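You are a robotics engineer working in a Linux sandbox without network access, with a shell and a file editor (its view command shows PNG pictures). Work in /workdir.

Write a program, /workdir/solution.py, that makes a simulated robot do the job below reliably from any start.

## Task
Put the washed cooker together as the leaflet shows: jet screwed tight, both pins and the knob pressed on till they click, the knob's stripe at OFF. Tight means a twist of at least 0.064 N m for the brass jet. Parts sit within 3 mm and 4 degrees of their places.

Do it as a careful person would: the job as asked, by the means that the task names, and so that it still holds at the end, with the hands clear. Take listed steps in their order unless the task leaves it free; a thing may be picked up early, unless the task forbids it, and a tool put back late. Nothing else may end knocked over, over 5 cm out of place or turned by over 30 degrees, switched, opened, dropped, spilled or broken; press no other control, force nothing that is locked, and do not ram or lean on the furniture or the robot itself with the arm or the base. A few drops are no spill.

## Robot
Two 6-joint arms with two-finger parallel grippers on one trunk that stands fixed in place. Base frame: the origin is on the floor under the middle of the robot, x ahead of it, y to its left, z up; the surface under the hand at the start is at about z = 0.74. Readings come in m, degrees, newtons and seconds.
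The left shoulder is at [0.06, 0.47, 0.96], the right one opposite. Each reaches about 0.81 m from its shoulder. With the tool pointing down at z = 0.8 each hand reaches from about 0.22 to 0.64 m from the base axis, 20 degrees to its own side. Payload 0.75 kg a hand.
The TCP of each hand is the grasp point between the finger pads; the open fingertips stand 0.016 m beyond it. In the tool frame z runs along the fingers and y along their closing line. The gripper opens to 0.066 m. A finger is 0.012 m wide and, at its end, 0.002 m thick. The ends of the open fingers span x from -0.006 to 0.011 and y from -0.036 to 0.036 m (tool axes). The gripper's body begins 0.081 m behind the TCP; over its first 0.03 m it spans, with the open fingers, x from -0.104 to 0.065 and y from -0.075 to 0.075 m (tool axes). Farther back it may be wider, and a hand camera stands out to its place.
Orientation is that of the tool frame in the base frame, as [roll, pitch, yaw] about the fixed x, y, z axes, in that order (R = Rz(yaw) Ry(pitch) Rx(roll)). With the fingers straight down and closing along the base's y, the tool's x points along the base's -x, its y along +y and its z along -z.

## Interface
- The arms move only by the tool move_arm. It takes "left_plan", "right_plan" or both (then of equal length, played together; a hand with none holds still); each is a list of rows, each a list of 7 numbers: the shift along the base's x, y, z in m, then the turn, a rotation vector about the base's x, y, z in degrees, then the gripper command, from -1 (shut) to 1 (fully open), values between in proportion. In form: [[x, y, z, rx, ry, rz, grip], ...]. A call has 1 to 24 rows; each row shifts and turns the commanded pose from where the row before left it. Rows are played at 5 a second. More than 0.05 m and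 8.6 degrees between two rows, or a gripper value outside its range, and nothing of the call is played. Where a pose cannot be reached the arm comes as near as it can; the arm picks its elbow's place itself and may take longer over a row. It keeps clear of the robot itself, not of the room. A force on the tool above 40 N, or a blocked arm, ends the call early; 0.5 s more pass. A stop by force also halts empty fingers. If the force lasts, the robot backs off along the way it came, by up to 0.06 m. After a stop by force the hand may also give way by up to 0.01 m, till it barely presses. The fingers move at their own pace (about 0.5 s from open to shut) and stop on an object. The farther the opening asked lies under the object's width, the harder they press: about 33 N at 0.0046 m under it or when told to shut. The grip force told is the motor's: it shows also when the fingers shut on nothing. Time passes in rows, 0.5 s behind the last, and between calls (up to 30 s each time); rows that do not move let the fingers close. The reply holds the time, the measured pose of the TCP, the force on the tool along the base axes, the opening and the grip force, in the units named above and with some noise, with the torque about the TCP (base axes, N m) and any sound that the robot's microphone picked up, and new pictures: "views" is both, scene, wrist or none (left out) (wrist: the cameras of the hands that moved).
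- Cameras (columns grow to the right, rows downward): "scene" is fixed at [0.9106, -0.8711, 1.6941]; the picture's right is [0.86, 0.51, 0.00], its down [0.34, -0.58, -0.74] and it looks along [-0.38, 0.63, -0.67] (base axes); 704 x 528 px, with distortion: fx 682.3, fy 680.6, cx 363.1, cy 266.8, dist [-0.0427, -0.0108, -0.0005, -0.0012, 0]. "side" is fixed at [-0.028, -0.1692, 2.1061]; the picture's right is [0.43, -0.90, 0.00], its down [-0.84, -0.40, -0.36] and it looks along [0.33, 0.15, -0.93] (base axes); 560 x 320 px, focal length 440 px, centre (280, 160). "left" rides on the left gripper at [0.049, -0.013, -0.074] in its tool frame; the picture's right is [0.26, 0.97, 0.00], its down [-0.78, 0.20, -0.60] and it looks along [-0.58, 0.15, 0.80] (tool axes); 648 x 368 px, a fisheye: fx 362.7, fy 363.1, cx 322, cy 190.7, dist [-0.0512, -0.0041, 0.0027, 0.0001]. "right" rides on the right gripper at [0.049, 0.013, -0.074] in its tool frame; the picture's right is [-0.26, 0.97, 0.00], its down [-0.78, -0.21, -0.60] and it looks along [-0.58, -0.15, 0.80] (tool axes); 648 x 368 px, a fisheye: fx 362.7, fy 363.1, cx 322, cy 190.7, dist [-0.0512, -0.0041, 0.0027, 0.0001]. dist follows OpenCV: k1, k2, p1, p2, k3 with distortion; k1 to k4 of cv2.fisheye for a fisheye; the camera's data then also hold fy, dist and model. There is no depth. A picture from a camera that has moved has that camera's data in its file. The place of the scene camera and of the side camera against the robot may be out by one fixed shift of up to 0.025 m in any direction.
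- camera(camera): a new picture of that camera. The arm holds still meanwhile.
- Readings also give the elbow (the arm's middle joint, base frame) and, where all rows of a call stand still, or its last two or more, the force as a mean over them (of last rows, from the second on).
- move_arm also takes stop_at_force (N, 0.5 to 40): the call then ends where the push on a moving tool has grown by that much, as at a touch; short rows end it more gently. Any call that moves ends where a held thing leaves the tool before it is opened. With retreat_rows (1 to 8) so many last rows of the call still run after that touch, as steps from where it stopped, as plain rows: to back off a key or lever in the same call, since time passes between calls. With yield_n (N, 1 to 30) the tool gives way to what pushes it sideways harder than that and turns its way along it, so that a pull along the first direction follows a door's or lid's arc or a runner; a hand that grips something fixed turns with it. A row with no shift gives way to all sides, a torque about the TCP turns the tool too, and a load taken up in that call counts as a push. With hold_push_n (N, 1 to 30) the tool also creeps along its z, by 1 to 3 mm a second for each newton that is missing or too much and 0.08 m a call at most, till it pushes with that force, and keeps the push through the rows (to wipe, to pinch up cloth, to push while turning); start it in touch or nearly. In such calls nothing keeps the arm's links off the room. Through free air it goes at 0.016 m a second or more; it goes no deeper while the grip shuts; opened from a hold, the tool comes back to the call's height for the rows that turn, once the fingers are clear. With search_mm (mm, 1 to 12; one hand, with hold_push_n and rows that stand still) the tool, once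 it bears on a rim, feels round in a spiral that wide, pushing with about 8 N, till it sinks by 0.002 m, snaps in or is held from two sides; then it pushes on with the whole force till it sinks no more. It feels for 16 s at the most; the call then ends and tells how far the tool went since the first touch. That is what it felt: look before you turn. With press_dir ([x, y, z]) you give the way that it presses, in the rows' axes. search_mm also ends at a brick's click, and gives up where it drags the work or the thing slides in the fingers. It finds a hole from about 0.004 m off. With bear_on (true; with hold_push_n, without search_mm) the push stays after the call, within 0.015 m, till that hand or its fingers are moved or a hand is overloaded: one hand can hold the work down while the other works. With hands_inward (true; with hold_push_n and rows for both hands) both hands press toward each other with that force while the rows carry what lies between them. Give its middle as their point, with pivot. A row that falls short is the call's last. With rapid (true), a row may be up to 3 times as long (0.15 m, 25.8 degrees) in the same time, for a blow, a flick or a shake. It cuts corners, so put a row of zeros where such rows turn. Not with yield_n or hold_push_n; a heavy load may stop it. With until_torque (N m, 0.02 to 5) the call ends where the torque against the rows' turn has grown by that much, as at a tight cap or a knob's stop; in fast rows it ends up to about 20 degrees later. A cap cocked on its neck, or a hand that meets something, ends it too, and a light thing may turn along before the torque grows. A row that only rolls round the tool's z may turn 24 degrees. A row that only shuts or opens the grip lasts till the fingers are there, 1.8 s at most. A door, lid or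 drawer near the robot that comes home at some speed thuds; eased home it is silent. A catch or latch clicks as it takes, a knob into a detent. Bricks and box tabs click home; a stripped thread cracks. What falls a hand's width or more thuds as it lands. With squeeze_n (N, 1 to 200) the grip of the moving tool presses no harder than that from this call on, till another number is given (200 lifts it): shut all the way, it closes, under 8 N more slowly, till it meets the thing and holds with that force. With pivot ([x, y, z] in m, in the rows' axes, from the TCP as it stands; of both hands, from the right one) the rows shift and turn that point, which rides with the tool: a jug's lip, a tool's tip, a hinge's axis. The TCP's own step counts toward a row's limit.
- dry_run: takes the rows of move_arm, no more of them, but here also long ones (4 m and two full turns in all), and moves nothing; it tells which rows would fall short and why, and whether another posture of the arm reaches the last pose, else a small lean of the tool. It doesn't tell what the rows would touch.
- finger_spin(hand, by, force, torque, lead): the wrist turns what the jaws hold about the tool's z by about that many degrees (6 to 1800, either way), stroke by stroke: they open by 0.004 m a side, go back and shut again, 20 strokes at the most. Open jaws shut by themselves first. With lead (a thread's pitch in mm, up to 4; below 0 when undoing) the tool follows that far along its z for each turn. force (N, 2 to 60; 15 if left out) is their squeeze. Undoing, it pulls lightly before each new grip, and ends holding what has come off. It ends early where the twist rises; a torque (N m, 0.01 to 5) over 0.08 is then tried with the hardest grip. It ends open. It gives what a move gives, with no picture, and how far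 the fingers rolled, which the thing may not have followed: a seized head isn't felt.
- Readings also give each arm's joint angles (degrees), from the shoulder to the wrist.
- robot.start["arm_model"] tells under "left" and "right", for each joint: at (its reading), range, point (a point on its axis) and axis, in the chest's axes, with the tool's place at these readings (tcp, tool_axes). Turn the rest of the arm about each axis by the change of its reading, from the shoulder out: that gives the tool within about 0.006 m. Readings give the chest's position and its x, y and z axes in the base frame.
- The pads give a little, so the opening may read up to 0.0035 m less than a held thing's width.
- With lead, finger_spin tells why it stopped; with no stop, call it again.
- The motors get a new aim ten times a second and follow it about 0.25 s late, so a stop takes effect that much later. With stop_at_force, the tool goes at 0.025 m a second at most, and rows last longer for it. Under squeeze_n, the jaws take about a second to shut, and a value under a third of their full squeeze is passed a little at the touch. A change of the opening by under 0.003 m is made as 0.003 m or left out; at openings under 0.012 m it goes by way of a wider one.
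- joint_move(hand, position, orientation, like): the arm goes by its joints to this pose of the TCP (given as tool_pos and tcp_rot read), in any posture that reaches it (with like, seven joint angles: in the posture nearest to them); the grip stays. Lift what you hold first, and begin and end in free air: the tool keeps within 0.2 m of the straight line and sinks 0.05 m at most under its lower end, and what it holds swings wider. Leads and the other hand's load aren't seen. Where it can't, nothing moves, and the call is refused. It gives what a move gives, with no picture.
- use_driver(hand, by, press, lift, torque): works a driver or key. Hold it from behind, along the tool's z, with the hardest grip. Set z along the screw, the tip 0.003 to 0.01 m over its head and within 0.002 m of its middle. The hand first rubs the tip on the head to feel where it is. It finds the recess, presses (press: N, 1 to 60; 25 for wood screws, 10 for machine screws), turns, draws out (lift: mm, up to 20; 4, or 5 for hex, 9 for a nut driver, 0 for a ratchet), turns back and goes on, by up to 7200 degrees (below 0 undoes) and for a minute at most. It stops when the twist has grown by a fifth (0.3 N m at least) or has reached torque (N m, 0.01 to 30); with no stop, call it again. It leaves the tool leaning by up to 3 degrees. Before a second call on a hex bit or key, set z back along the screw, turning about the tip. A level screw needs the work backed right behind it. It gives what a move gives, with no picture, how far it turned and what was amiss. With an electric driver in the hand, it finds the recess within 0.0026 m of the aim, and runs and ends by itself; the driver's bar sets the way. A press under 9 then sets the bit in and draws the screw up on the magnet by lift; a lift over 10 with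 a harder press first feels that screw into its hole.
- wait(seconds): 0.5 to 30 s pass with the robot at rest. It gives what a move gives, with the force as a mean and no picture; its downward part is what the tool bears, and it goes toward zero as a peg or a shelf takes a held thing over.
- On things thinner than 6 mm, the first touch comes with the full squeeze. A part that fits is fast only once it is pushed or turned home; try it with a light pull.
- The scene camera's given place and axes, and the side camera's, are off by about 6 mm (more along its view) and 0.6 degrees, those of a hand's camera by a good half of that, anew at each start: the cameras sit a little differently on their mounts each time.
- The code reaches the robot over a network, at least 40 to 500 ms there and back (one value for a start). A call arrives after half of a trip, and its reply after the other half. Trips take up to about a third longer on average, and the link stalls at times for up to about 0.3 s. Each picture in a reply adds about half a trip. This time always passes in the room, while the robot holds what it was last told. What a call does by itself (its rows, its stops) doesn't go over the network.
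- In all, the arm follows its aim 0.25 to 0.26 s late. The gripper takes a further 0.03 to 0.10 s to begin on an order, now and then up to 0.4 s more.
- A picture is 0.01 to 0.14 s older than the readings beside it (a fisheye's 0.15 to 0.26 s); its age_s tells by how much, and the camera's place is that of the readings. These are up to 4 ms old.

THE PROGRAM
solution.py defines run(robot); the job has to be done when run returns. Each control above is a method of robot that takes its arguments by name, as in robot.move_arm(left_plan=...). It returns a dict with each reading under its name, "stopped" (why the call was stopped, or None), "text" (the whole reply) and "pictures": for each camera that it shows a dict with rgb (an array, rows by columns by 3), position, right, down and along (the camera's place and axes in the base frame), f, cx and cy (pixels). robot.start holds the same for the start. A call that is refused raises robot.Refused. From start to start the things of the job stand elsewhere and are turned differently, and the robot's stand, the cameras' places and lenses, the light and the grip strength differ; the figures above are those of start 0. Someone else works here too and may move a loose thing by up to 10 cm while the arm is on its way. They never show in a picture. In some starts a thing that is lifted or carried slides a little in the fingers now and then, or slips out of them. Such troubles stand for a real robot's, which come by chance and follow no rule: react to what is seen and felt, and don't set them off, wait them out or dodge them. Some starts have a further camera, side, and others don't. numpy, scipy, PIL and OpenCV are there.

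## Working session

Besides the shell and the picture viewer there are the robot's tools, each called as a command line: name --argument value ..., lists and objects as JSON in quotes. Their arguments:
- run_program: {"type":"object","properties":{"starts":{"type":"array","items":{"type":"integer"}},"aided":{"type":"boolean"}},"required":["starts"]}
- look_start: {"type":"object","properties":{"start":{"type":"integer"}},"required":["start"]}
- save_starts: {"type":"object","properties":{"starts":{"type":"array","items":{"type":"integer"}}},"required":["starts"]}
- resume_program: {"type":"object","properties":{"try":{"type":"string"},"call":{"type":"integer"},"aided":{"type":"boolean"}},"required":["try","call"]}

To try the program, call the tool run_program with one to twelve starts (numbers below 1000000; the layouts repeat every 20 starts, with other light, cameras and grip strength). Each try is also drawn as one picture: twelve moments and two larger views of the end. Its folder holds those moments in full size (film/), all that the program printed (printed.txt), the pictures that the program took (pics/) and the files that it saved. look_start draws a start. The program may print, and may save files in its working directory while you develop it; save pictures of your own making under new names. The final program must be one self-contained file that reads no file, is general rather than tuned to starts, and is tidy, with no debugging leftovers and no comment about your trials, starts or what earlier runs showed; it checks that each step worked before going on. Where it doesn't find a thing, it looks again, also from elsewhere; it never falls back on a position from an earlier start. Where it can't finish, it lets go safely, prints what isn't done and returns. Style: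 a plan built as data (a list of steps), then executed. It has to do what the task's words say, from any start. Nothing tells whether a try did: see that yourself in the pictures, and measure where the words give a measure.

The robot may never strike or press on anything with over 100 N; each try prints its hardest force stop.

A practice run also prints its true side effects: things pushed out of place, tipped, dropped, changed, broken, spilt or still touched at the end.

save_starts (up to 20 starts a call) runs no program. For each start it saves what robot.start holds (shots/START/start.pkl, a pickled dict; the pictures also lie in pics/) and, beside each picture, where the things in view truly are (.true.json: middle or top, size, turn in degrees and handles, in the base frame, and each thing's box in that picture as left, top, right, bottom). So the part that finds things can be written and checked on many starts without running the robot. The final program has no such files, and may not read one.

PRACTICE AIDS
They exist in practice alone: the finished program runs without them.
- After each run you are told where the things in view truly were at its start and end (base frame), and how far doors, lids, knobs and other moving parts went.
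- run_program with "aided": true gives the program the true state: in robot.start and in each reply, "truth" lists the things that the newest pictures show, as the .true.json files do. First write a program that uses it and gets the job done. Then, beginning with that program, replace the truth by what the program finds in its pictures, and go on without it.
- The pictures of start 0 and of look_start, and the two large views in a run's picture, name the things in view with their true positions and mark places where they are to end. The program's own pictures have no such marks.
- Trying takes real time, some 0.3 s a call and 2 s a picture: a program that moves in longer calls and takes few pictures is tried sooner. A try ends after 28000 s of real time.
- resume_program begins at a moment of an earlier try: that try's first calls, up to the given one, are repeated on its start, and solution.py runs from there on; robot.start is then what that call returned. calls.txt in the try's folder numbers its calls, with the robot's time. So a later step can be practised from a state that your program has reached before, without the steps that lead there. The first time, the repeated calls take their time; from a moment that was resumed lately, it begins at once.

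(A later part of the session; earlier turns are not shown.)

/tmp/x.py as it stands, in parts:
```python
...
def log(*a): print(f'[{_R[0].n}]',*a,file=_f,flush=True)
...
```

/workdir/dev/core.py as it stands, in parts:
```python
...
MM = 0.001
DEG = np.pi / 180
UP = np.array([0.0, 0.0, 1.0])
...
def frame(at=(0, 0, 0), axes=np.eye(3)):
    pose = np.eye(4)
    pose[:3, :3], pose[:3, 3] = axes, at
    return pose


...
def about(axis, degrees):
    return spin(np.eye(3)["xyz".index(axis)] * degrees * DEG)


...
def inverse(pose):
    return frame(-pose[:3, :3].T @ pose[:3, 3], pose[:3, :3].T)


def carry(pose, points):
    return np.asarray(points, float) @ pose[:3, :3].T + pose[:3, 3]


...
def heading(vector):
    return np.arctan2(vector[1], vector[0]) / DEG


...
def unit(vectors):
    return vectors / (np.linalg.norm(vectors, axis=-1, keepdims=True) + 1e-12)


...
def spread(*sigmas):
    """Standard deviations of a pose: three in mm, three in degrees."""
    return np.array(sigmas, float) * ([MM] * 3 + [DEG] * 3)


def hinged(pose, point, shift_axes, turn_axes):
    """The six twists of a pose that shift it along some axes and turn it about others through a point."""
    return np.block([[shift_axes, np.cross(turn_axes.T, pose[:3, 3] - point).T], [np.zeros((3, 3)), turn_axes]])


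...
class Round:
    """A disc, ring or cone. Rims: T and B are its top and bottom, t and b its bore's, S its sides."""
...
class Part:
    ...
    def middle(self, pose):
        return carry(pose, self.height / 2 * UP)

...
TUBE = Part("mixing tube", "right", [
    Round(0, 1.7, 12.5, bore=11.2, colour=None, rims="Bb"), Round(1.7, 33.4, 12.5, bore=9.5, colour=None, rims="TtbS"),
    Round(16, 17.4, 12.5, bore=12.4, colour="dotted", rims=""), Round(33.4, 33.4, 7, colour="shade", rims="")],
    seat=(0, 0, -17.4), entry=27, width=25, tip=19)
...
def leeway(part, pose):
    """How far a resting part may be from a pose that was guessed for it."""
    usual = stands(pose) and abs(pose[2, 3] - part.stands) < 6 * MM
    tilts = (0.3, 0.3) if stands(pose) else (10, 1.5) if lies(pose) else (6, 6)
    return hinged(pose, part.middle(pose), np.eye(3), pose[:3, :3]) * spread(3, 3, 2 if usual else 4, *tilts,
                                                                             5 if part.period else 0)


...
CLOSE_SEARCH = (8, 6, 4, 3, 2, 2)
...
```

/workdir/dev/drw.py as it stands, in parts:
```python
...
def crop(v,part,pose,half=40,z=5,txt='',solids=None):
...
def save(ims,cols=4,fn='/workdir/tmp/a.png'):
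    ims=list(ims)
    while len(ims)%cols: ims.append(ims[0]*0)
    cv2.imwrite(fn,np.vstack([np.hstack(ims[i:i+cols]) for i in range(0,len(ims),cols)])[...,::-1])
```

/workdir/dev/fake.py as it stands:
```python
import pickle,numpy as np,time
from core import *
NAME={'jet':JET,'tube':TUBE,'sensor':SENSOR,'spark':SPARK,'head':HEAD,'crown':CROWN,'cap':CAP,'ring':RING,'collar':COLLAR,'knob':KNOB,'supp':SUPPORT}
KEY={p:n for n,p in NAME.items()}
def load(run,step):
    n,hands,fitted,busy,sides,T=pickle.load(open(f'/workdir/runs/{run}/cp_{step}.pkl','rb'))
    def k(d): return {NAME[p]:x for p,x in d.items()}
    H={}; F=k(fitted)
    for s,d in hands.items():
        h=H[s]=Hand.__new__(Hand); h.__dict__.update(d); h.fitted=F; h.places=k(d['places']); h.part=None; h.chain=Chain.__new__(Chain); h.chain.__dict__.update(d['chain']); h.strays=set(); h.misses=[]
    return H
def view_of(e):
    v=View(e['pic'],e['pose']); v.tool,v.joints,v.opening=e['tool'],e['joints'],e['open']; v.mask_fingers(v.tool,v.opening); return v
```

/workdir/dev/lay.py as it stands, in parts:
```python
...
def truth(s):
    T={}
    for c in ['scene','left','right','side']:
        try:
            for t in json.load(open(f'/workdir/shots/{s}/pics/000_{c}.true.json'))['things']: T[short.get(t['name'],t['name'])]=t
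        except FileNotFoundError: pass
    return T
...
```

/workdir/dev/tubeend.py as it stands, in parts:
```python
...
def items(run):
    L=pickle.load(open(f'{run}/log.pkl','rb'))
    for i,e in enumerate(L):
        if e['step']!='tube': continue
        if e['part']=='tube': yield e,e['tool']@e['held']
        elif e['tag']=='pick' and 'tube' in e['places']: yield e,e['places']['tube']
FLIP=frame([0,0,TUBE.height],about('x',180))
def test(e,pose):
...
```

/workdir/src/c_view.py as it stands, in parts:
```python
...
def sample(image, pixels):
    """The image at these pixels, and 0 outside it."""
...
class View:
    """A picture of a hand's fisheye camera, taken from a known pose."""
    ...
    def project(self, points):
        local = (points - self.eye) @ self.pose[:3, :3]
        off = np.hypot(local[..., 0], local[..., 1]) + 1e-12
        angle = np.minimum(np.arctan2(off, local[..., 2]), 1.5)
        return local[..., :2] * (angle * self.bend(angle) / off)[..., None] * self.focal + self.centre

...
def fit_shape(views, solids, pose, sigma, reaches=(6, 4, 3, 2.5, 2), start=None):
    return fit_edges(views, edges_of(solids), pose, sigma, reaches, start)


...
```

```bash
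cd /workdir; for s in 57 77 97; do echo == $s; cut -c1-220 runs/042_start$s/log.txt | head -120; done; cat dev/tubeend.py
```

```text
== 57
[32] left calibrated [-0.  -0.3  0.2  0.  -1.3 -0.8  0.  -0.   0.2] [ 0.3 -0.4 -0.9] [ 0.  -0.2  0. ] cooker [499.1 -22.4] 4.4
[44]   survey supp (array([513.3, 301.1, 743.7]), 'T-err [ 4.1 -0.9 -0.3] yaw -0 Ttilt 0')
[44]   survey collar (array([341.9, 365.6, 743.6]), 'T-err [ 3.2  0.8 -0.4] Ttilt 0')
[44]   survey knob (array([321.8, 295.3, 742.4]), 'T-err [ 3.6  0.7 -1.6] yaw -2 Ttilt 0')
[44]   survey sensor (array([348.8, 225.5, 749. ]), 'T-err [ 3.1 -0.3  0. ] Ttilt 0')
[44]   survey spark (array([353.4, 186. , 748.6]), 'T-err [ 2.4  0.2 -0.4] Ttilt 0')
[74] right calibrated [-0.  -0.4  0.5  1.4 -1.3  0.4  0.  -0.  -0.2] [ 0.5  0.4 -1.1] [ 0.1 -0.1  0. ] cooker [495.2 -18.5] 4.9
[86]   survey ring (array([ 523. , -288.9,  741.7]), 'T-err [-2.7  0.9 -2.3] Ttilt 0')
[86]   survey head (array([ 354.3, -241. ,  741.6]), 'T-err [-0.7  1.3 -2.4] Ttilt 0')
[86]   survey crown (array([ 355.6, -344. ,  741.9]), 'T-err [-0.9  0.4 -2.1] Ttilt 0')
[86]   survey cap (array([ 409.5, -428.6,  742.9]), 'T-err [-1.3  0.  -1.1] Ttilt 0')
[86]   survey tube (array([ 202. , -302.2,  744.1]), 'T-err [-463.8  128.5   10.1] Ttilt 90')
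[86]   survey jet (array([ 492. , -429.3,  743.5]), 'T-err [-3.7 -0.  -0.5] yaw -2 Ttilt 0')
[86] STEP tube 144s
[86]   truth {'centre': [0.66, -0.437, 0.752], 'yaw': 84.0, 'tilt': 90, 'foot_top_z': [0.734, 0.77]}
[87]    SHORT ["right hand out of reach, approached as far as the arm can: row 18 (row 18: the arm would meet the robot's body; short by 0.009 m and 0.0 degrees)"]
[87]   RECOVER  the right arm fell short 
[91]   again tube 1
[91]   truth {'centre': [0.66, -0.437, 0.752], 'yaw': 84.0, 'tilt': 90, 'foot_top_z': [0.734, 0.77]}
[103]     guesses 0 0.35 [([201, -261, 761], 0), ([659, -432, 760], 0), ([375, -180, 760], 0)] 2s
[104]    SHORT ["right hand out of reach, approached as far as the arm can: row 18 (row 18: the arm would meet the robot's body; short by 0.009 m and 0.0 degrees)"]
[104]   RECOVER  the right arm fell short 
[111] PROBE -0.05 0.76 right hand would fall short: row 13, 14, 15, 16, 17, 18, 19, 20, 21, 22, 23 (row 13: the arm would meet the robot's body; short by 0.01 m and 0.0 degrees; no clear posture reaches the last pose fro
[112] PROBE -0.05 0.82 right hand would fall short: row 15, 16, 17, 18, 19, 20, 21, 22, 23 (row 15: the arm would meet the robot's body; short by 0.006 m and 0.0 degrees; no clear posture reaches the last pose from here)
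[113] PROBE -0.05 0.9 every row is in reach
[114] PROBE -0.2 0.76 right hand would fall short: row 13, 14, 15, 16, 17, 18, 19, 20, 21, 22, 23 (row 13: the arm would meet the robot's body; short by 0.005 m and 0.0 degrees; no clear posture reaches the last pose fro
[115] PROBE -0.2 0.82 right hand would fall short: row 15, 16, 17, 18, 19, 20, 21, 22, 23 (row 15: the arm would meet the robot's body; short by 0.004 m and 0.0 degrees; no clear posture reaches the last pose from here)
[116] PROBE -0.2 0.9 every row is in reach
[117] PROBE -0.35 0.76 right hand would fall short: row 14, 15, 16, 17, 18, 19, 20, 21, 22, 23 (row 14: the arm would meet the robot's body; short by 0.005 m and 0.0 degrees; no clear posture reaches the last pose from h
[118] PROBE -0.35 0.82 right hand would fall short: row 17, 18, 19, 20, 21, 22, 23 (row 17: the arm would meet the robot's body; short by 0.012 m and 0.0 degrees; no clear posture reaches the last pose from here)
[119] PROBE -0.35 0.9 every row is in reach
[119] END 188s
== 77
[32] left calibrated [ 0.1 -0.3  0.1  0.  -1.4 -0.8  0.   0.1 -0. ] [ 0.3 -0.5 -0.7] [-0.3  0.2  0. ] cooker [499.1 -22.4] 4.4
[44]   survey supp (array([512.1, 301.2, 743.7]), 'T-err [ 2.9 -0.7 -0.3] yaw -0 Ttilt 0')
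[44]   survey collar (array([341.9, 365.5, 742.7]), 'T-err [ 3.2  0.7 -1.3] Ttilt 0')
[44]   survey knob (array([320.7, 296.1, 742. ]), 'T-err [ 2.4  1.5 -2. ] yaw -0 Ttilt 0')
[44]   survey sensor (array([347.9, 226.8, 748.8]), 'T-err [ 2.1  1.  -0.2] Ttilt 0')
[44]   survey spark (array([352.7, 187. , 748.9]), 'T-err [ 1.7  1.2 -0.1] Ttilt 0')
[74] right calibrated [ 0.  -0.3  0.3  1.4 -1.4  0.2  0.   0.  -0. ] [ 0.6  0.1 -0.8] [-0.1  0.1  0. ] cooker [495.6 -18.3] 4.8
[86]   survey ring (array([ 525. , -288.5,  744.2]), 'T-err [-0.9  1.1  0.2] Ttilt 0')
[86]   survey head (array([ 355. , -240.4,  741.8]), 'T-err [-0.3  1.6 -2.2] Ttilt 0')
[86]   survey crown (array([ 354.9, -342.3,  742.8]), 'T-err [-1.8  1.8 -1.2] Ttilt 0')
[86]   survey cap (array([ 409.4, -427.8,  743.7]), 'T-err [-1.6  0.5 -0.3] Ttilt 0')
[86]   survey tube (array([ 615.2, -425.5,  744.2]), 'T-err [-50.9   5.1  10.2] Ttilt 90')
[86]   survey jet (array([ 494.2, -428.9,  743.9]), 'T-err [-1.8  0.2 -0.1] yaw -6 Ttilt 0')
[86] STEP tube 132s
[86]   truth {'centre': [0.66, -0.437, 0.752], 'yaw': 84.0, 'tilt': 90, 'foot_top_z': [0.734, 0.77]}
[89]     spot False 0.21 0.39 at [ 645.6 -425.2  742.7] tilt 0 64
[89]     spot True 0.37 0.40 at [ 663.7 -431.5  754.3] tilt 89 176
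[95]     guesses 0 0.13 [] 1s
[95]     guesses 1 0.13 [([661, -431, 755], 88)] 3s
[98]     spot False 0.19 0.32 at [ 654.5 -426.5  738.9] tilt 0 -108
[98]     spot True 0.70 0.70 at [ 646.1 -430.1  751.9] tilt 88 -5
[98]   found right [ 646.1 -430.1  751.9] T-err [-20.    0.4  17.9] Ttilt 90 looks 4
[98]   leg 113 right (array([-143.3,   45.5,   12.5]), 90, 'left') (99,) 13s
[98]   pick lean 99 azimuth -5 radial 4 facing 65 radial 46
[102]   settle 3 [-0.5  0.1 -0.5 -0.   0.1  0. ]
[111]   sink [ 0.9  0.2  1.7  0.2 -0.   0. ] F [-3.3, 0.1, 2.2] 138/0.71 222/0.70
[116]     push 2.0 [ 122.7 -420.6  -28.8] rot [ 0.1  0.1 -0.1] F [8.3, 0.4, -3.3] T-seat [ 136.  -425.2  -46.1] yaw 170 Ttilt 90
[119]   held [ 0.2 -0.3  0.2 -0.  -0.  -0.2] 154/0.65 54/0.39 63/0.34 21 open 23.3 T-err [-20.4   0.7  16.9] Ttilt 90
[123]   held [ 0.3  0.1 -0.2  0.  -0.   0.1] 146/0.59 51/0.37 62/0.33 21 open 23.3 T-err [ -7.  -15.1  18.1] Ttilt 91
[123]   see_cooker True [ 0.5 -0.   0.   0.   0.   0.1] 219/0.81
[125]   settle 2 [ 0.1 -0.3  0.9 -0.  -0.  -0. ]
[127]   sink [ 0.9  0.7  1.2  0.6 -0.5  0.2] F [3.5, 5.6, 7.2] T-seat [-133.8   59.8   11.9] yaw -121 Ttilt 91
[127]   before let go [-46.2 142.4  30.8] push 0.0
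[130]   left T-seat [-133.8   59.8   11.9] yaw -121 Ttilt 91 -> T-seat [-133.8   59.8   11.9] yaw -119 Ttilt 90
[135]   find_cooker left [-0.  -0.1  0.   0.   0.   0. ]
[135]   truth {'centre': [0.358, 0.028, 0.822], 'yaw': 155.0, 'tilt': 90, 'foot_top_z': [0.804, 0.84]}
[138]     spot False 0.17 0.19 at [346.1  41.9 811.8] tilt 0 130
[138]     spot True 0.67 0.67 at [368.3  43.7 821.9] tilt 92 -114
[138]   found left [368.3  43.7 821.9] T-err [ 7.3 16.9 17.9] Ttilt 90 looks 1
[138]   leg 120 right (array([ -60., -110.,    0.]), 0, 'right') (-60,) 8s
[142]   find_cooker right [-0.5 -0.2  0.   0.   0.  -0.1]
[142]   truth {'centre': [0.358, 0.028, 0.822], 'yaw': 155.0, 'tilt': 90, 'foot_top_z': [0.804, 0.84]}
[145]     spot False 0.10 0.14 at [361.6  26.7 814.5] tilt 0 40
[145]     spot True 0.54 0.54 at [349.9  15.  823.2] tilt 88 65
[145]   found right [349.9  15.  823.2] T-err [ -7.4 -14.6  19.2] Ttilt 90 looks 1
[145]   leg 87 left seat (42,) 1s
[149]   find_cooker left [-0.2  0.2  0.   0.   0.   0. ]
[149]   truth {'centre': [0.358, 0.028, 0.822], 'yaw': 155.0, 'tilt': 90, 'foot_top_z': [0.804, 0.84]}
[152]     spot False 0.18 0.30 at [350.7  37.3 812.8] tilt 0 163
[152]     spot True 0.67 0.67 at [368.3  43.8 822.3] tilt 92 -114
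[152]   found left [368.3  43.8 822.3] T-err [ 7.5 17.  18.3] Ttilt 90 looks 1
[152]   leg 118 right (array([ -60., -110.,    0.]), 0, 'right') (-60,) 8s
[156]   find_cooker right [ 0.1  0.4  0.   0.   0.  -0. ]
[156]   truth {'centre': [0.358, 0.028, 0.822], 'yaw': 155.0, 'tilt': 90, 'foot_top_z': [0.804, 0.84]}
[159]     spot False 0.14 0.22 at [351.4  21.2 809.4] tilt 0 -152
[159]     spot True 0.55 0.55 at [365.8  47.7 819.7] tilt 92 -114
[159]   found right [365.8  47.7 819.7] T-err [ 8.3 17.7 15.7] Ttilt 90 looks 1
[159]   leg 110 right (array([ -60., -110.,    0.]), 0, 'right') (-60,) 8s
[159]   pick lean -60 azimuth 66 radial 59 facing -43 radial 46
[162]   settle 2 [-0.3  0.5 -0.3  0.1  0.1  0.1]
[171]   sink [ 0.6  0.7  0.2  0.3 -0.3 -0.1] F [0.4, 1.4, 2.6] 61/0.41 114/0.44
[178]   held [ 0.9 -0.   1.4 -0.1  6.5 -0.4] 72/0.41 43/0.25 28/0.17 21 open 23.3 T-err [ 7.7 16.2 18.1] Ttilt 90
[182]   held [-0.1  0.1  0.2 -0.1  0.1 -0.2] 155/0.69 1 open 23.3 T-err [-0.7 -0.1 -0.3] Ttilt 179
[182]   see_cooker True [ 0.2 -0.4  0.   0.   0.  -0.3] 287/0.80
[184]   settle 2 [-0.2 -0.1 -0.9 -0.1 -0.1 -0.1]
[186]   sink [ 0.9  0.4  0.5  0.1 -0.2 -0.2] F [-5.0, -3.0, 5.1] T-seat [ -58.4 -109.9   17.9] yaw 87 Ttilt 179
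[186]   before let go [-113.   -52.9   17.9] push 0.0
[189]   left T-seat [ -58.4 -109.9   17.9] yaw 87 Ttilt 179 -> T-seat [ -57.5 -110.    17.9] yaw 87 Ttilt 180
[189]   truth {'centre': [0.446, -0.136, 0.827], 'yaw': 1.0, 'tilt': 180, 'foot_top_z': [0.81, 0.844]}
[192]     spot False 0.68 0.68 at [ 447.6 -132.4  807.7] tilt 0 -11
[192]   found right [ 447.6 -132.4  807.7] T-err [-0.1  0.4 -2.3] Ttilt 180 looks 1
[192]   leg 17 right seat (15,) 1s
[192]   pick lean 15 azimuth 36 radial 41 facing 41 radial 46
[195]   settle 2 [ 0.4  0.2  0.4  0.1 -0.2 -0.1]
[201]   sink [ 0.4 -0.3  0.3  0.3 -0.3 -0.2] F [1.0, 1.0, 2.5] 107/0.56 193/0.58
[208]   held [-0.3 -0.3 -0.4  0.1 -0.1 -0. ] 153/0.71 1 open 23.8 T-err [-0.4  0.6 -0.9] Ttilt 180
[208]   RECOVER  the mixing tube does not get to its seat 
[210]   again tube 1
[213]   held [ 0.1 -0.  -0.1  0.1 -0.  -0. ] 150/0.70 1 open 23.8 T-err [-0.1  0.7 -0.7] Ttilt 180
[213]   see_cooker True [-1.   0.1  0.   0.   0.   0.4] 260/0.82
[215]   settle 2 [ 0.3  0.7  0.8  0.1 -0.3  0.3]
[224]   sink [ 0.5  0.1 -0.8  0.3 -0.2  0.2] F [1.3, 2.0, 2.0] T-seat [-0.7 -0.7 -0.1] yaw 93 Ttilt 180
[224]   before let go [ 0.3 -0.3 -0.8] push 0.0
[227]   left T-seat [-0.7 -0.7 -0.1] yaw 93 Ttilt 180 -> T-seat [-0.7 -0.7 -0.1] yaw 93 Ttilt 180
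[233]   inspect [-0.1 -0.2 -0. ] [ 0.7 -0.6 -0. ] 239/0.77 cooker 264/0.75 264/0. | T-seat [-0.7 -0.7 -0.1] yaw 93 Ttilt 180
[235] END 444s
== 97
[32] left calibrated [ 0.  -0.4  0.2  0.  -1.3 -1.   0.   0.   0.2] [ 0.5 -0.  -0.6] [ 0.3 -0.   0. ] cooker [499.3 -22. ] 4.5
[44]   survey supp (array([511.7, 302.5, 744.2]), 'T-err [3.1 0.1 0.2] yaw -0 Ttilt 0')
[44]   survey collar (array([342.3, 366. , 744.3]), 'T-err [4.2 1.2 0.3] Ttilt 0')
[44]   survey knob (array([321.5, 296.5, 742.5]), 'T-err [ 3.8  1.9 -1.5] yaw 1 Ttilt 0')
[44]   survey sensor (array([348.4, 226.9, 749. ]), 'T-err [3.1 1.  0. ] Ttilt 0')
[44]   survey spark (array([354.1, 187.4, 748.6]), 'T-err [ 3.4  1.4 -0.4] Ttilt 0')
[74] right calibrated [ 0.  -0.5  0.4  1.4 -1.4  0.3  0.   0.  -0.2] [ 1.   0.2 -1. ] [-0.2  0.   0. ] cooker [495.1 -18.9] 4.9
[86]   survey ring (array([ 522.7, -289.3,  744. ]), 'T-err [-2.9  0.9 -0. ] Ttilt 0')
[86]   survey head (array([ 353.1, -241.8,  741.2]), 'T-err [-1.8  1.  -2.8] Ttilt 0')
[86]   survey crown (array([ 353.7, -343. ,  741.2]), 'T-err [-2.8  1.9 -2.8] Ttilt 0')
[86]   survey cap (array([ 406.9, -428.3,  743. ]), 'T-err [-3.9  0.7 -1. ] Ttilt 0')
[86]   survey tube (array([ 640.5, -418.7,  743.5]), 'T-err [-25.3  12.4   9.5] Ttilt 90')
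[86]   survey jet (array([ 491.4, -429.4,  743.5]), 'T-err [-4.4  0.3 -0.5] yaw -6 Ttilt 0')
[86] STEP tube 140s
[86]   truth {'centre': [0.66, -0.437, 0.752], 'yaw': 84.0, 'tilt': 90, 'foot_top_z': [0.734, 0.77]}
[89]     spot False 0.14 0.25 at [ 639.1 -423.6  745.5] tilt 0 -36
[89]     spot True 0.72 0.72 at [ 645.1 -430.4  752.7] tilt 88 -5
[92]     spot False 0.14 0.24 at [ 640.3 -426.9  741.9] tilt 0 -12
[92]     spot True 0.66 0.66 at [ 645.2 -430.4  752.5] tilt 88 -6
[92]   found right [ 645.2 -430.4  752.5] T-err [-20.7   0.6  18.5] Ttilt 90 looks 2
[92]   leg 113 right (array([-143.3,   45.5,   12.5]), 90, 'left') (99,) 13s
[92]   pick lean 99 azimuth -6 radial 4 facing 65 radial 46
[96]   settle 3 [-0.  -0.3 -0.5 -0.1  0.3 -0.1]
[105]   sink [ 1.6  0.5  0.2  0.2 -0.1 -0.2] F [-14.2, -0.9, 1.9] 107/0.62 188/0.63
[110]     push 2.0 [ 121.8 -420.7  -31.3] rot [-0.   0.3  0. ] F [5.4, -0.5, -3.6] T-seat [ 136.  -426.2  -49.1] yaw 170 Ttilt 90
[113]   held [-0.7 -0.2 -0.1 -0.   0.  -0. ] 157/0.61 46/0.23 65/0.32 21 open 23.2 T-err [-21.    1.4  17. ] Ttilt 90
[117]   held [-0.1 -0.   0.2  0.   0.1  0. ] 143/0.56 48/0.29 56/0.29 21 open 23.2 T-err [ -7.1 -14.5  18.7] Ttilt 91
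[117]   see_cooker True [0.6 0.1 0.  0.  0.  0.1] 175/0.70
[120]   settle 3 [ 0.  -0.1  0.4  0.  -0.1 -0.2]
[122]   sink [ 0.7  0.8  1.3  0.3 -0.3  0. ] F [0.1, 1.3, 5.1] T-seat [-133.8   59.8   11.9] yaw -121 Ttilt 91
[122]   before let go [-46.3 142.7  31. ] push 0.0
[125]   left T-seat [-133.8   59.8   11.9] yaw -121 Ttilt 91 -> T-seat [-133.8   59.8   11.9] yaw -120 Ttilt 90
[130]   find_cooker left [-0.2  0.   0.   0.   0.   0. ]
[130]   truth {'centre': [0.358, 0.028, 0.822], 'yaw': 154.0, 'tilt': 90, 'foot_top_z': [0.804, 0.84]}
[133]     spot False 0.13 0.15 at [347.8  39.7 810. ] tilt 0 -4
[133]     spot True 0.75 0.78 at [354.4  13.6 822.3] tilt 89 65
[133]   found left [354.4  13.6 822.3] T-err [ -6.5 -13.4  18.3] Ttilt 90 looks 1
[133]   leg 75 left seat (39,) 1s
[133]   pick lean 39 azimuth 65 radial -57 facing -43 radial -48
[136]   settle 2 [ 0.5 -0.7  1.  -0.1 -0.1  0.1]
[146]   sink [ 2.  -0.2  1.  -0.1 -0.4 -0.1] F [0.1, 0.1, 2.1] 111/0.76 170/0.76
[153]   held [ 0.9  0.6  0.  -0.5  0.1  0.4] 150/0.82 1 open 23.2 T-err [ -7.3 -14.3  16.8] Ttilt 90
[157]   held [ 0.   0.1 -0.4 -0.3  0.4  0.2] 153/0.68 1 open 23.2 T-err [0.6 0.6 0.4] Ttilt 1
[157]   see_cooker True [ 0.1  0.3  0.   0.   0.  -0. ] 109/0.66
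[160]   settle 3 [ 0.7 -0.3 -0.4 -0.1 -0.1  0.1]
[168]   sink [ 0.3 -0.5  0.5 -0.7 -0.5 -0.1] F [0.3, 1.1, 5.8] T-seat [ 0.3 -0.7 -0.1] yaw 178 Ttilt 1
[168]   before let go [ 0.7 -0.2  0.5] push 0.0
[171]   left T-seat [ 0.3 -0.7 -0.1] yaw 178 Ttilt 1 -> T-seat [ 0.3 -0.7 -0.1] yaw 178 Ttilt 0
[177]   inspect [ 0.5 -0.4  0.2] [ 0.  -0.3  0. ] 257/0.83 cooker 217/0.72 243/0. | T-seat [ 0.3 -0.7 -0.1] yaw 178 Ttilt 0
[180] END 344s
import pickle,glob,cv2,numpy as np,sys
from fake import *
def items(run):
    L=pickle.load(open(f'{run}/log.pkl','rb'))
    for i,e in enumerate(L):
        if e['step']!='tube': continue
        if e['part']=='tube': yield e,e['tool']@e['held']
        elif e['tag']=='pick' and 'tube' in e['places']: yield e,e['places']['tube']
FLIP=frame([0,0,TUBE.height],about('x',180))
def test(e,pose):
    v=View(e['pic'],e['pose'])
    if carry(inverse(pose),v.eye)[2]<0.017: pose=pose@FLIP
    d=carry(inverse(pose),v.eye)-TUBE.height*UP
    out=[]
    for solids,p in (([Round(0,33.4,12.5,bore=9.5,rims='Tt')],pose),([Round(0,1.7,12.5,bore=11.2,rims='Bb'),Round(1.7,33.4,12.5,bore=9.5,rims='b')],pose@FLIP)):
        def edges(view,q):
            eye=carry(inverse(q),view.eye); es=[x for s in solids for x in s.edges(eye,1*MM)]; pts,ways=(np.vstack(c) for c in zip(*es)); seen=~hidden(solids,np.eye(4),pts,eye); return pts[seen],ways[seen]
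        sig=hinged(p,carry(pose,TUBE.height*UP),np.eye(3),np.eye(3))*spread(1.5,1.5,1.5,2,2,2)
        f=max((fit_edges([v],edges,p,sig,(6,4,3,2,2),shifted(p,pose[:3,2]*k*MM)) for k in (-1.5,0,1.5)),key=lambda f:f.matched); out.append(f)
    return f"d{np.linalg.norm(d)*1e3:.0f}a{np.arccos(unit(d)[2])/DEG:.0f}:{out[0].matched:.0f}/{out[1].matched:.0f}"
if __name__=='__main__':
  for pat in sys.argv[1:]:
    for run in sorted(glob.glob('/workdir/runs/'+pat)):
        print(run[-11:],' '.join(test(e,p) for e,p in items(run)))
```

```bash
cd /workdir/dev; cat ../src/*.py > core.py; python3 tubeend.py '042*' '040*' '039*' '037*'; cat fake.py drw.py; grep PROBE ../runs/042_start57/log.txt | cut -c1-400 | head -3
```

```text
042_start57 
042_start77 d110a72:91/120 d83a66:95/122 d83a66:92/128 d108a47:99/135 d88a33:53/92 d87a26:96/141 d106a41:86/134 d91a50:86/127 d91a50:88/136
042_start97 d108a74:62/98 d79a68:84/109 d79a68:77/97 d125a74:101/103 d96a69:109/89 d96a68:97/85
040_start37 d102a51:80/124 d81a38:82/118 d81a38:85/115 d99a36:83/102 d83a46:81/125 d83a47:93/125
040_start41 
040_start42 
039_start30 d105a39:103/88 d90a49:107/101 d90a49:85/84
039_start37 
039_start38 d103a49:100/103 d89a59:104/83 d90a59:94/86
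037_start20 d103a57:100/83 d93a68:103/83 d93a69:100/90
037_start21 d107a53:103/112 d95a63:96/91 d95a63:96/88
037_start24 d105a53:113/122 d93a62:99/103 d93a62:96/101
037_start25 d103a54:113/109 d92a66:103/98 d92a66:52/94
037_start26 d99a40:103/113 d83a49:110/101 d83a49:85/87
037_start27 d104a33:92/80 d88a41:94/100 d88a41:87/87
037_start28 d112a38:106/108 d95a46:107/106 d95a46:88/86
037_start29 d110a31:81/79 d93a38:77/83 d93a38:107/94 d92a38:106/97 d92a38:112/102
037_start30 d105a39:100/83 d89a47:113/106 d90a48:91/93
037_start31 d104a44:98/95 d89a55:104/96 d89a55:90/89
037_start32 d111a39:102/95 d95a48:103/102 d94a47:95/89
037_start38 d102a49:103/107 d90a60:102/94 d90a61:92/78
import pickle,numpy as np,time
from core import *
NAME={'jet':JET,'tube':TUBE,'sensor':SENSOR,'spark':SPARK,'head':HEAD,'crown':CROWN,'cap':CAP,'ring':RING,'collar':COLLAR,'knob':KNOB,'supp':SUPPORT}
KEY={p:n for n,p in NAME.items()}
def load(run,step):
    n,hands,fitted,busy,sides,T=pickle.load(open(f'/workdir/runs/{run}/cp_{step}.pkl','rb'))
    def k(d): return {NAME[p]:x for p,x in d.items()}
    H={}; F=k(fitted)
    for s,d in hands.items():
        h=H[s]=Hand.__new__(Hand); h.__dict__.update(d); h.fitted=F; h.places=k(d['places']); h.part=None; h.chain=Chain.__new__(Chain); h.chain.__dict__.update(d['chain']); h.strays=set(); h.misses=[]
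    return H
def view_of(e):
    v=View(e['pic'],e['pose']); v.tool,v.joints,v.opening=e['tool'],e['joints'],e['open']; v.mask_fingers(v.tool,v.opening); return v
import cv2,numpy as np
from core import *
def crop(v,part,pose,half=40,z=5,txt='',solids=None):
    c=v.project(part.middle(pose)).astype(int)
    im=np.pad(v.rgb,((300,300),(300,300),(0,0)))[c[1]+300-half:c[1]+300+half,c[0]+300-half:c[0]+300+half]
    if im.shape[:2]!=(2*half,2*half): im=np.zeros((2*half,2*half,3),np.uint8)
    im=cv2.resize(im,None,fx=z,fy=z,interpolation=cv2.INTER_CUBIC)
    pts,_=edges_of(solids or part.solids)(v,pose)
    for p in v.project(carry(pose,pts)):
        q=((p-c+half+0.5)*z-0.5).astype(int); cv2.circle(im,tuple(q.tolist()),1,(255,0,0),-1)
    cv2.putText(im,txt,(3,14),0,0.45,(0,0,255),1)
    return im
def save(ims,cols=4,fn='/workdir/tmp/a.png'):
    ims=list(ims)
    while len(ims)%cols: ims.append(ims[0]*0)
    cv2.imwrite(fn,np.vstack([np.hstack(ims[i:i+cols]) for i in range(0,len(ims),cols)])[...,::-1])
[111] PROBE -0.05 0.76 right hand would fall short: row 13, 14, 15, 16, 17, 18, 19, 20, 21, 22, 23 (row 13: the arm would meet the robot's body; short by 0.01 m and 0.0 degrees; no clear posture reaches the last pose from h
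[112] PROBE -0.05 0.82 right hand would fall short: row 15, 16, 17, 18, 19, 20, 21, 22, 23 (row 15: the arm would meet the robot's body; short by 0.006 m and 0.0 degrees; no clear posture reaches the last pose from here)
[113] PROBE -0.05 0.9 every row is in reach
```

```bash
cd /workdir/dev; cat > /tmp/t.py <<'EOF'
import sys; sys.path.insert(0,'/workdir/dev')
from tubeend import *
from drw import *
ims=[]
for run in sorted(glob.glob('/workdir/runs/04[02]*')+glob.glob('/workdir/runs/039*')+glob.glob('/workdir/runs/037*')):
    L=pickle.load(open(f'{run}/log.pkl','rb')); out=[]
    for e in L:
        if e['step']=='tube' and e['tag']=='inspect':
            v=view_of(e); pose=e['cooker']@frame(TUBE.seat)
            pose=fit_shape([v],TUBE.solids,pose,spread(3,3,3,1,1,1),CLOSE_SEARCH).pose
            out.append(test(e,pose)); t=e['truth']['tube']['tilt']
            if '04' in run[-11:-8] or len(ims)<12: ims.append(crop(v,TUBE,pose@frame([0,0,0.016]),45,3,f'{run[-11:]} {t}',solids=[Round(0,1,1)]))
    if out: print(run[-11:],t,out)
save(ims[-12:],4)
EOF
python3 /tmp/t.py
```

```text
037_start20 0 ['d143a63:102/115', 'd142a63:91/95']
037_start21 0 ['d140a57:106/127', 'd138a57:125/126']
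037_start24 0 ['d140a56:117/137', 'd138a55:122/126']
037_start25 0 ['d136a49:118/122', 'd140a45:125/113']
037_start26 0 ['d134a42:121/111', 'd136a39:121/112']
037_start27 0 ['d136a37:119/108', 'd137a34:122/106']
037_start28 0 ['d136a38:115/109', 'd138a36:115/109']
037_start29 0 ['d134a27:114/105', 'd133a28:121/104']
037_start30 0 ['d136a45:118/114', 'd137a42:119/122']
037_start31 0 ['d138a47:115/114', 'd135a45:109/116']
037_start32 0 ['d132a44:114/112', 'd136a41:120/111']
037_start38 0 ['d139a53:99/123', 'd138a54:107/127']
039_start30 0 ['d137a44:121/114', 'd136a41:120/123']
039_start38 0 ['d136a54:100/125', 'd137a54:112/125']
040_start37 179 ['d134a41:99/119', 'd135a39:101/126']
042_start77 180 ['d134a47:101/139', 'd138a43:118/133']
042_start97 0 ['d138a48:121/120', 'd138a52:110/126']
```

View /workdir/tmp/a.png

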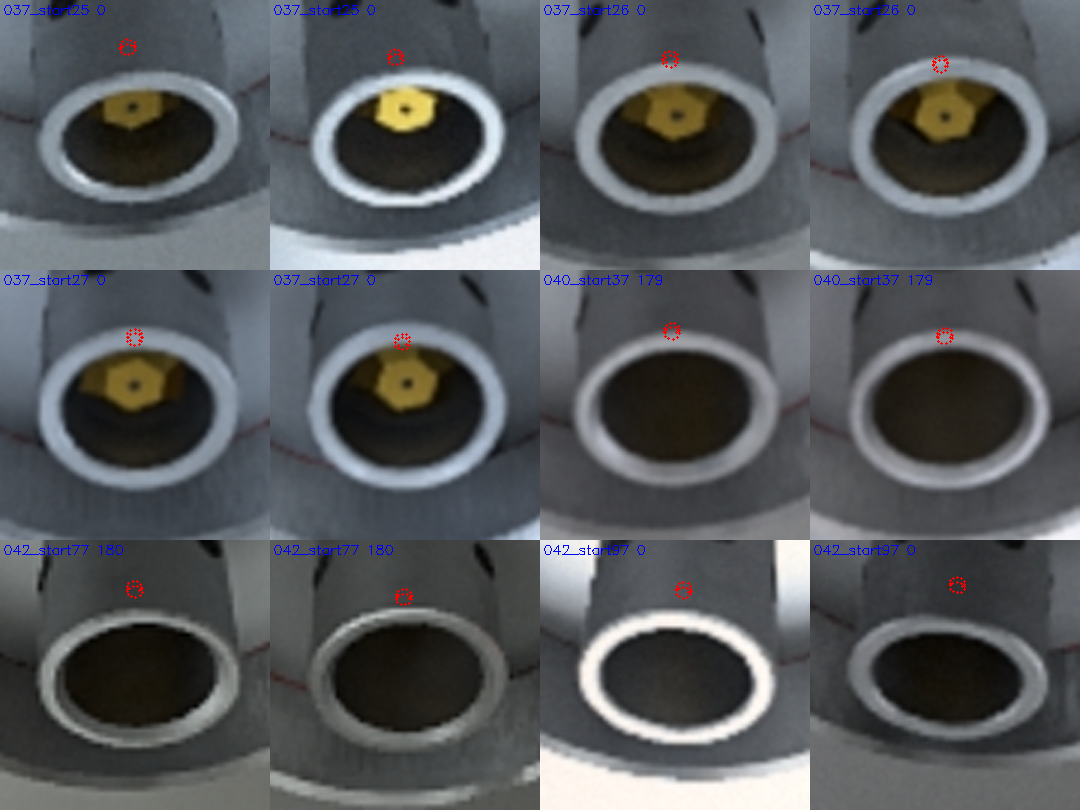

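```bash
cd /workdir/dev; cat > /tmp/t.py <<'EOF'
import sys; sys.path.insert(0,'/workdir/dev')
from tubeend import *
from drw import *
OUT=[Round(0,33.4,12.5,rims='TS')]
def foot(v,pose):
    if carry(inverse(pose),v.eye)[2]<0.017: pose=pose@FLIP
    pose=fit_shape([v],OUT,pose,hinged(pose,TUBE.middle(pose),np.eye(3),np.eye(3))*spread(1,1,1,1,1,1),(4,3,2,2)).pose
    eye=carry(inverse(pose),v.eye)-TUBE.height*UP
    arc=np.array([about('z',heading(eye)+a)[:,0] for a in range(-40,41,5)])
    def b(r): return sample(v.image,v.project(carry(pose,arc*r*MM+TUBE.height*UP))).mean()
    return f"d{np.linalg.norm(eye)*1e3:.0f}a{np.arccos(unit(eye)[2])/DEG:.0f}:{np.log(b(-8.7)/b(10.3)):+.2f}"
for run in sorted(glob.glob('/workdir/runs/04[02]*')+glob.glob('/workdir/runs/039*')+glob.glob('/workdir/runs/037*')):
    L=pickle.load(open(f'{run}/log.pkl','rb')); out=[]
    for i,e in enumerate(L):
        if e['step']!='tube': continue
        v=View(e['pic'],e['pose'])
        if e['tag']=='inspect':
            pose=e['cooker']@frame(TUBE.seat)
            pose=fit_shape([v],TUBE.solids,pose,spread(3,3,3,1,1,1),CLOSE_SEARCH).pose
        elif e['part']=='tube': pose=e['tool']@e['held']
        elif e['tag']=='pick' and 'tube' in e['places']: pose=e['places']['tube']
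        elif e['tag']=='find' and i+1<len(L) and 'tube' in L[i+1]['places'] and L[i+1]['side']==e['side']: pose=L[i+1]['places']['tube']
        else: continue
        pose=fit_shape([v],TUBE.solids,pose,leeway(TUBE,pose)).pose
        out.append(e['tag'][0]+foot(v,pose))
    if out: print(run[-11:],' '.join(out))
EOF
python3 /tmp/t.py
```

```text
037_start20 fd161a30:-0.74 pd101a59:-0.10 pd93a69:+0.06 sd93a69:-0.38 id143a62:-0.65 id144a65:-1.27
037_start21 fd158a33:-0.69 pd107a54:-0.42 pd95a63:-0.37 sd95a65:-0.11 id139a57:-0.73 id138a57:-0.89
037_start24 fd161a29:-0.77 pd102a52:-0.88 pd92a62:-0.62 sd93a64:-0.74 id139a55:-1.03 id139a55:-1.00
037_start25 fd167a47:-1.05 pd103a54:-1.13 pd93a67:+0.13 sd93a65:+2.06 id135a49:-1.06 id140a45:-1.26
037_start26 fd165a22:-0.69 pd96a40:-0.93 pd84a49:-0.67 sd84a51:-0.60 id134a42:-1.14 id136a38:-1.07
037_start27 fd164a24:-0.72 pd101a32:-0.68 pd88a40:-0.22 sd88a41:-1.00 id135a36:-1.12 id137a33:-1.03
037_start28 fd161a26:-0.54 pd109a37:-0.57 pd96a45:-0.26 sd97a48:-0.45 id135a37:-0.97 id137a35:-0.78
037_start29 fd165a25:-0.73 pd107a32:-0.39 pd93a39:+0.16 sd92a37:-0.72 fd92a37:-0.64 sd92a37:-0.75 id134a27:-1.09 id133a28:-1.20
037_start30 fd165a26:-0.68 pd101a39:-0.86 pd90a47:-0.49 sd90a48:-0.94 id136a45:-1.07 id136a42:-0.77
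037_start31 fd158a25:-0.51 pd101a43:-0.85 pd89a54:-0.55 sd89a56:-0.15 id138a47:-0.97 id135a44:-0.76
037_start32 fd161a28:-0.45 pd108a39:-0.75 pd96a49:+0.01 sd95a47:-1.35 id132a44:-1.24 id136a40:-0.96
037_start38 fd163a25:-0.69 pd100a49:-0.73 pd90a61:-0.19 sd91a61:-0.63 id138a52:-0.63 id138a54:-0.57
039_start30 fd158a25:-0.65 pd101a39:-0.85 pd90a48:-0.61 ad89a49:-1.07 id136a44:-1.08 id135a41:-0.75
039_start38 fd158a25:-0.58 pd101a49:-0.68 pd90a60:-0.25 ad91a60:-0.63 id136a53:-0.58 id136a53:-0.67
040_start37 fd156a71:+0.76 pd101a51:-0.23 pd81a38:+0.13 bd84a40:-0.21 fd160a21:-0.48 pd96a38:-1.18 pd83a48:-0.44 bd82a48:-0.86 id134a41:-0.30 id135a38:-0.16
042_start77 fd158a70:+0.82 pd110a72:+1.06 pd84a68:+1.18 bd84a67:+1.18 fd170a74:+0.48 pd108a49:+0.51 pd91a30:-0.78 bd88a27:-0.39 fd158a27:-0.52 pd103a41:-0.09 pd90a51:-0.28 bd90a51:-0.24 id134a48:+0.07 id138a43:-0.51
042_start97 fd156a69:+0.90 pd109a75:+1.10 pd80a69:+1.30 bd80a68:+0.65 fd163a93:+0.11 pd127a75:-0.14 pd95a68:-0.33 bd96a69:-0.25 id138a47:-0.86 id137a51:-1.00
```

```bash
cd /workdir; tail -22 solution.py | cut -c1-260; grep PROBE runs/042_start57/log.txt | sed -E 's/row 1[0-9], [0-9, ]+//' | cut -c1-120 | head -0; python3 - <<'EOF'
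import sys; sys.path.insert(0,'/workdir/dev')
from lay import truth
import numpy as np
r={}
for s in range(20):
    T=truth(s)
    for k,t in (T.items() if isinstance(T,dict) else [(t['name'],t) for t in T]):
        r.setdefault(k,[]).append(t['centre'][:2])
for k,v in r.items():
    v=np.array(v); print(k,v.min(0),v.max(0),np.hypot(*v.T).min().round(3))
EOF
```

```text
    note(robot.start); globals()['UNTIL']=''
    steps,drops=SCEN.get(START,(None,{}))
    if steps: PLAN[:]=[s for s in PLAN if key(s) in steps.split()]
    DROPS.update({k:list(v) for k,v in drops.items()}); globals()['ATTEMPTS']=TRIES
    _run1(robot)
TRIES=2
SCEN={s:('tube',{}) for s in (57,77,97,117,137,157)}
_fin=Job.finish
def _finish(job):
    _fin(job)
    if START!=57: return
    h=job.hands['right']
    for y in (-0.05,-0.2,-0.35):
        for z in (0.76,0.82,0.9):
            for lean in (0,):
                here=h.command; tgt=frame([0.36,y,z],hand_axes(h.azimuth(np.array([0.3,y,0])),lean)); g=gap(here,tgt)
                rows=[[*g[:3].round(4),*(g[3:]/DEG).round(1),1]]+[[-0.01,0,0,0,0,0,1]]*22
                t=h.robot.dry_run(right_plan=[[float(x) for x in r] for r in rows])['text']
                log('PROBE',y,z,t[:200].replace('\n',' '))
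Job.finish=_finish
UNTIL=''
RESUME=None
body [ 0.408 -0.07 ] [0.51 0.07] 0.409
tube [ 0.487 -0.486] [ 0.752 -0.338] 0.648
head [ 0.299 -0.306] [ 0.422 -0.16 ] 0.368
crown [ 0.3   -0.408] [ 0.414 -0.262] 0.432
cap [ 0.355 -0.491] [ 0.466 -0.344] 0.529
ring [ 0.47  -0.349] [ 0.584 -0.201] 0.541
supp [0.446 0.25 ] [0.573 0.356] 0.516
collar [0.283 0.322] [0.4   0.465] 0.432
jet [ 0.44  -0.489] [ 0.551 -0.342] 0.592
knob [0.276 0.248] [0.398 0.389] 0.38
spark [0.286 0.139] [0.402 0.28 ] 0.32
sensor [0.285 0.179] [0.401 0.32 ] 0.339
block [0.285 0.159] [0.402 0.3  ] 0.329
trayL [0.402 0.226] [0.519 0.368] 0.468
trayR [ 0.408 -0.388] [ 0.522 -0.24 ] 0.506
leaf [ 0.704 -0.139] [0.767 0.11 ] 0.718
```

View /workdir/start0/pics/000_scene.png

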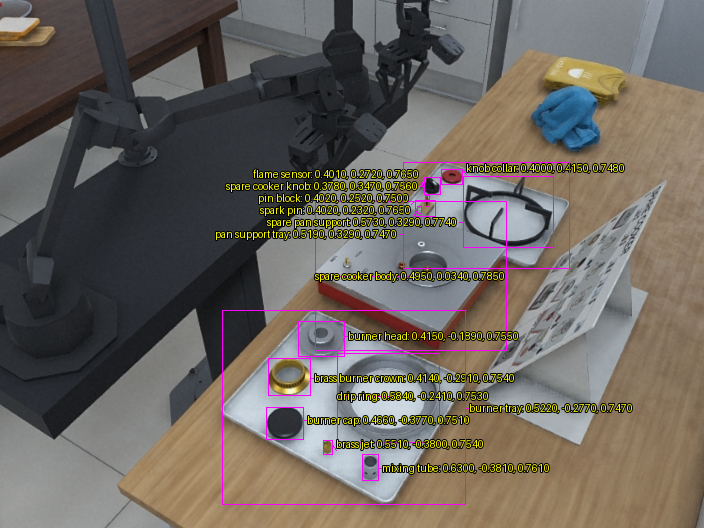

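```bash
cd /workdir/dev; python3 - <<'EOF'
from fake import *
import glob,collections
for run in sorted(glob.glob('/workdir/runs/041*')):
    L=pickle.load(open(f'{run}/log.pkl','rb'))
    print(run[-11:],collections.Counter(e['tag'] for e in L))
    for i,e in enumerate(L):
        if e['tag']=='close' and L[i-1]['tag']!='close':
            k=e['step']; t=e['truth'].get(k); n=sum(1 for x in L if x['step']==k and x['tag']=='close'); m=sum(1 for x in L if x['step']==k and x['tag']=='dropped')
            print('  ',i,k,e['side'][0],m,n,t['centre'],t['tilt'],t['foot_top_z'][0],end=';')
    print()
EOF
ls /workdir/tmp/*.py /tmp/*.py 2>/dev/null | head -30
```

```text
041_start43 Counter({'close': 33, 'pick': 24, 'calibrate': 20, 'find': 12, 'dropped': 11, 'survey': 8, 'find_cooker': 3, '': 1})
   32 jet r 1 3 [0.48, -0.421, 0.754] 0 0.744;   39 tube r 1 3 [0.499, -0.133, 0.827] 0 0.81;   46 head r 1 3 [0.348, -0.245, 0.757] 2 0.744;   53 crown r 1 3 [0.363, -0.297, 0.767] 20 0.743;   60 cap r 1 3 [0.449, -0.152, 0.817] 0 0.81;   67 ring r 1 3 [0.504, -0.243, 0.793] 28 0.732;   75 sensor l 1 3 [0.385, 0.034, 0.814] 90 0.809;   82 spark l 1 3 [0.363, 0.134, 0.756] 0 0.74;   89 collar l 1 3 [0.318, 0.352, 0.748] 0 0.744;   101 knob r 1 3 [0.341, -0.031, 0.823] 0 0.81;   109 supp l 1 3 [0.491, 0.228, 0.779] 3 0.743;
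041_start44 Counter({'find': 31, 'close': 27, 'pick': 21, 'calibrate': 20, 'dropped': 9, 'survey': 8, 'find_cooker': 3, '': 1})
   32 jet r 1 3 [0.502, -0.243, 0.754] 90 0.745;   59 head r 1 3 [0.454, -0.088, 0.821] 0 0.81;   66 crown r 1 3 [0.476, -0.172, 0.755] 180 0.744;   73 cap r 1 3 [0.489, -0.143, 0.772] 0 0.765;   83 sensor l 1 3 [0.395, 0.196, 0.748] 90 0.743;   90 spark l 1 3 [0.394, 0.172, 0.745] 90 0.738;   97 collar l 1 3 [0.395, 0.394, 0.748] 0 0.744;   109 knob r 1 3 [0.365, 0.008, 0.823] 0 0.81;   117 supp l 1 3 [0.57, 0.291, 0.774] 0 0.744;
041_start46 Counter({'close': 30, 'pick': 23, 'calibrate': 20, 'find': 15, 'dropped': 10, 'survey': 8, 'find_cooker': 5, '': 2})
   32 jet r 1 3 [0.47, -0.205, 0.759] 58 0.745;   42 tube r 1 3 [0.476, -0.17, 0.753] 90 0.737;   49 head r 1 3 [0.406, -0.145, 0.821] 0 0.81;   56 crown r 1 3 [0.4, -0.241, 0.754] 0 0.744;   63 cap r 1 3 [0.465, -0.112, 0.817] 0 0.81;   73 sensor l 1 3 [0.421, 0.025, 0.826] 0 0.81;   80 spark l 1 3 [0.395, 0.129, 0.745] 90 0.738;   87 collar l 1 3 [0.336, 0.368, 0.748] 0 0.744;   102 knob r 1 3 [0.359, -0.04, 0.823] 0 0.81;   110 supp l 1 3 [0.507, 0.231, 0.78] 4 0.742;
041_start47 Counter({'close': 27, 'calibrate': 20, 'pick': 19, 'find': 18, 'dropped': 9, 'survey': 8, 'find_cooker': 1})
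   32 jet r 1 3 [0.477, -0.321, 0.754] 0 0.744;   39 tube r 1 3 [0.566, -0.421, 0.761] 0 0.744;   46 head r 1 3 [0.339, -0.256, 0.755] 0 0.744;   55 cap r 1 3 [0.441, -0.116, 0.817] 0 0.81;   62 ring r 1 3 [0.492, -0.22, 0.789] 26 0.733;   70 sensor l 1 3 [0.36, 0.246, 0.748] 90 0.743;   77 spark l 1 3 [0.393, 0.072, 0.826] 0 0.81;   84 collar l 1 3 [0.317, 0.303, 0.773] 0 0.769;   99 supp l 1 3 [0.459, 0.238, 0.779] 3 0.742;
041_start48 Counter({'close': 33, 'pick': 24, 'calibrate': 20, 'find': 12, 'dropped': 11, 'survey': 8, 'find_cooker': 5, '': 2})
   32 jet r 1 3 [0.485, -0.309, 0.754] 0 0.744;   39 tube r 1 3 [0.509, -0.16, 0.827] 0 0.81;   46 head r 1 3 [0.428, -0.119, 0.821] 0 0.81;   53 crown r 1 3 [0.352, -0.35, 0.754] 0 0.744;   60 cap r 1 3 [0.414, -0.344, 0.751] 0 0.744;   67 ring r 1 3 [0.522, -0.269, 0.758] 4 0.743;   75 sensor l 1 3 [0.371, 0.152, 0.756] 0 0.74;   82 spark l 1 3 [0.382, 0.145, 0.745] 90 0.739;   89 collar l 1 3 [0.332, 0.196, 0.757] 156 0.739;   104 knob r 1 3 [0.349, -0.042, 0.823] 0 0.81;   112 supp l 1 3 [0.503, 0.18, 0.811] 25 0.724;
041_start49 Counter({'close': 27, 'calibrate': 20, 'pick': 20, 'find': 10, 'dropped': 9, 'survey': 8, '': 2, 'find_cooker': 1})
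   32 jet r 1 3 [0.445, -0.179, 0.75] 0 0.74;   39 tube r 1 3 [0.46, -0.108, 0.827] 0 0.81;   46 head r 1 3 [0.341, -0.254, 0.755] 180 0.744;   53 crown r 1 3 [0.381, -0.226, 0.767] 150 0.737;   60 cap r 1 3 [0.427, -0.125, 0.817] 0 0.81;   67 ring r 1 3 [0.475, -0.267, 0.768] 10 0.738;   75 sensor l 1 3 [0.333, 0.131, 0.744] 90 0.739;   82 spark l 1 3 [0.297, 0.181, 0.765] 0 0.749;   89 collar l 1 3 [0.307, 0.066, 0.815] 0 0.81;
/tmp/e.py
/tmp/e1.py
/tmp/e2.py
/tmp/e35.py
/tmp/e36.py
/tmp/e37.py
/tmp/t.py
/tmp/v.py
/tmp/x.py
/tmp/xp.py
```

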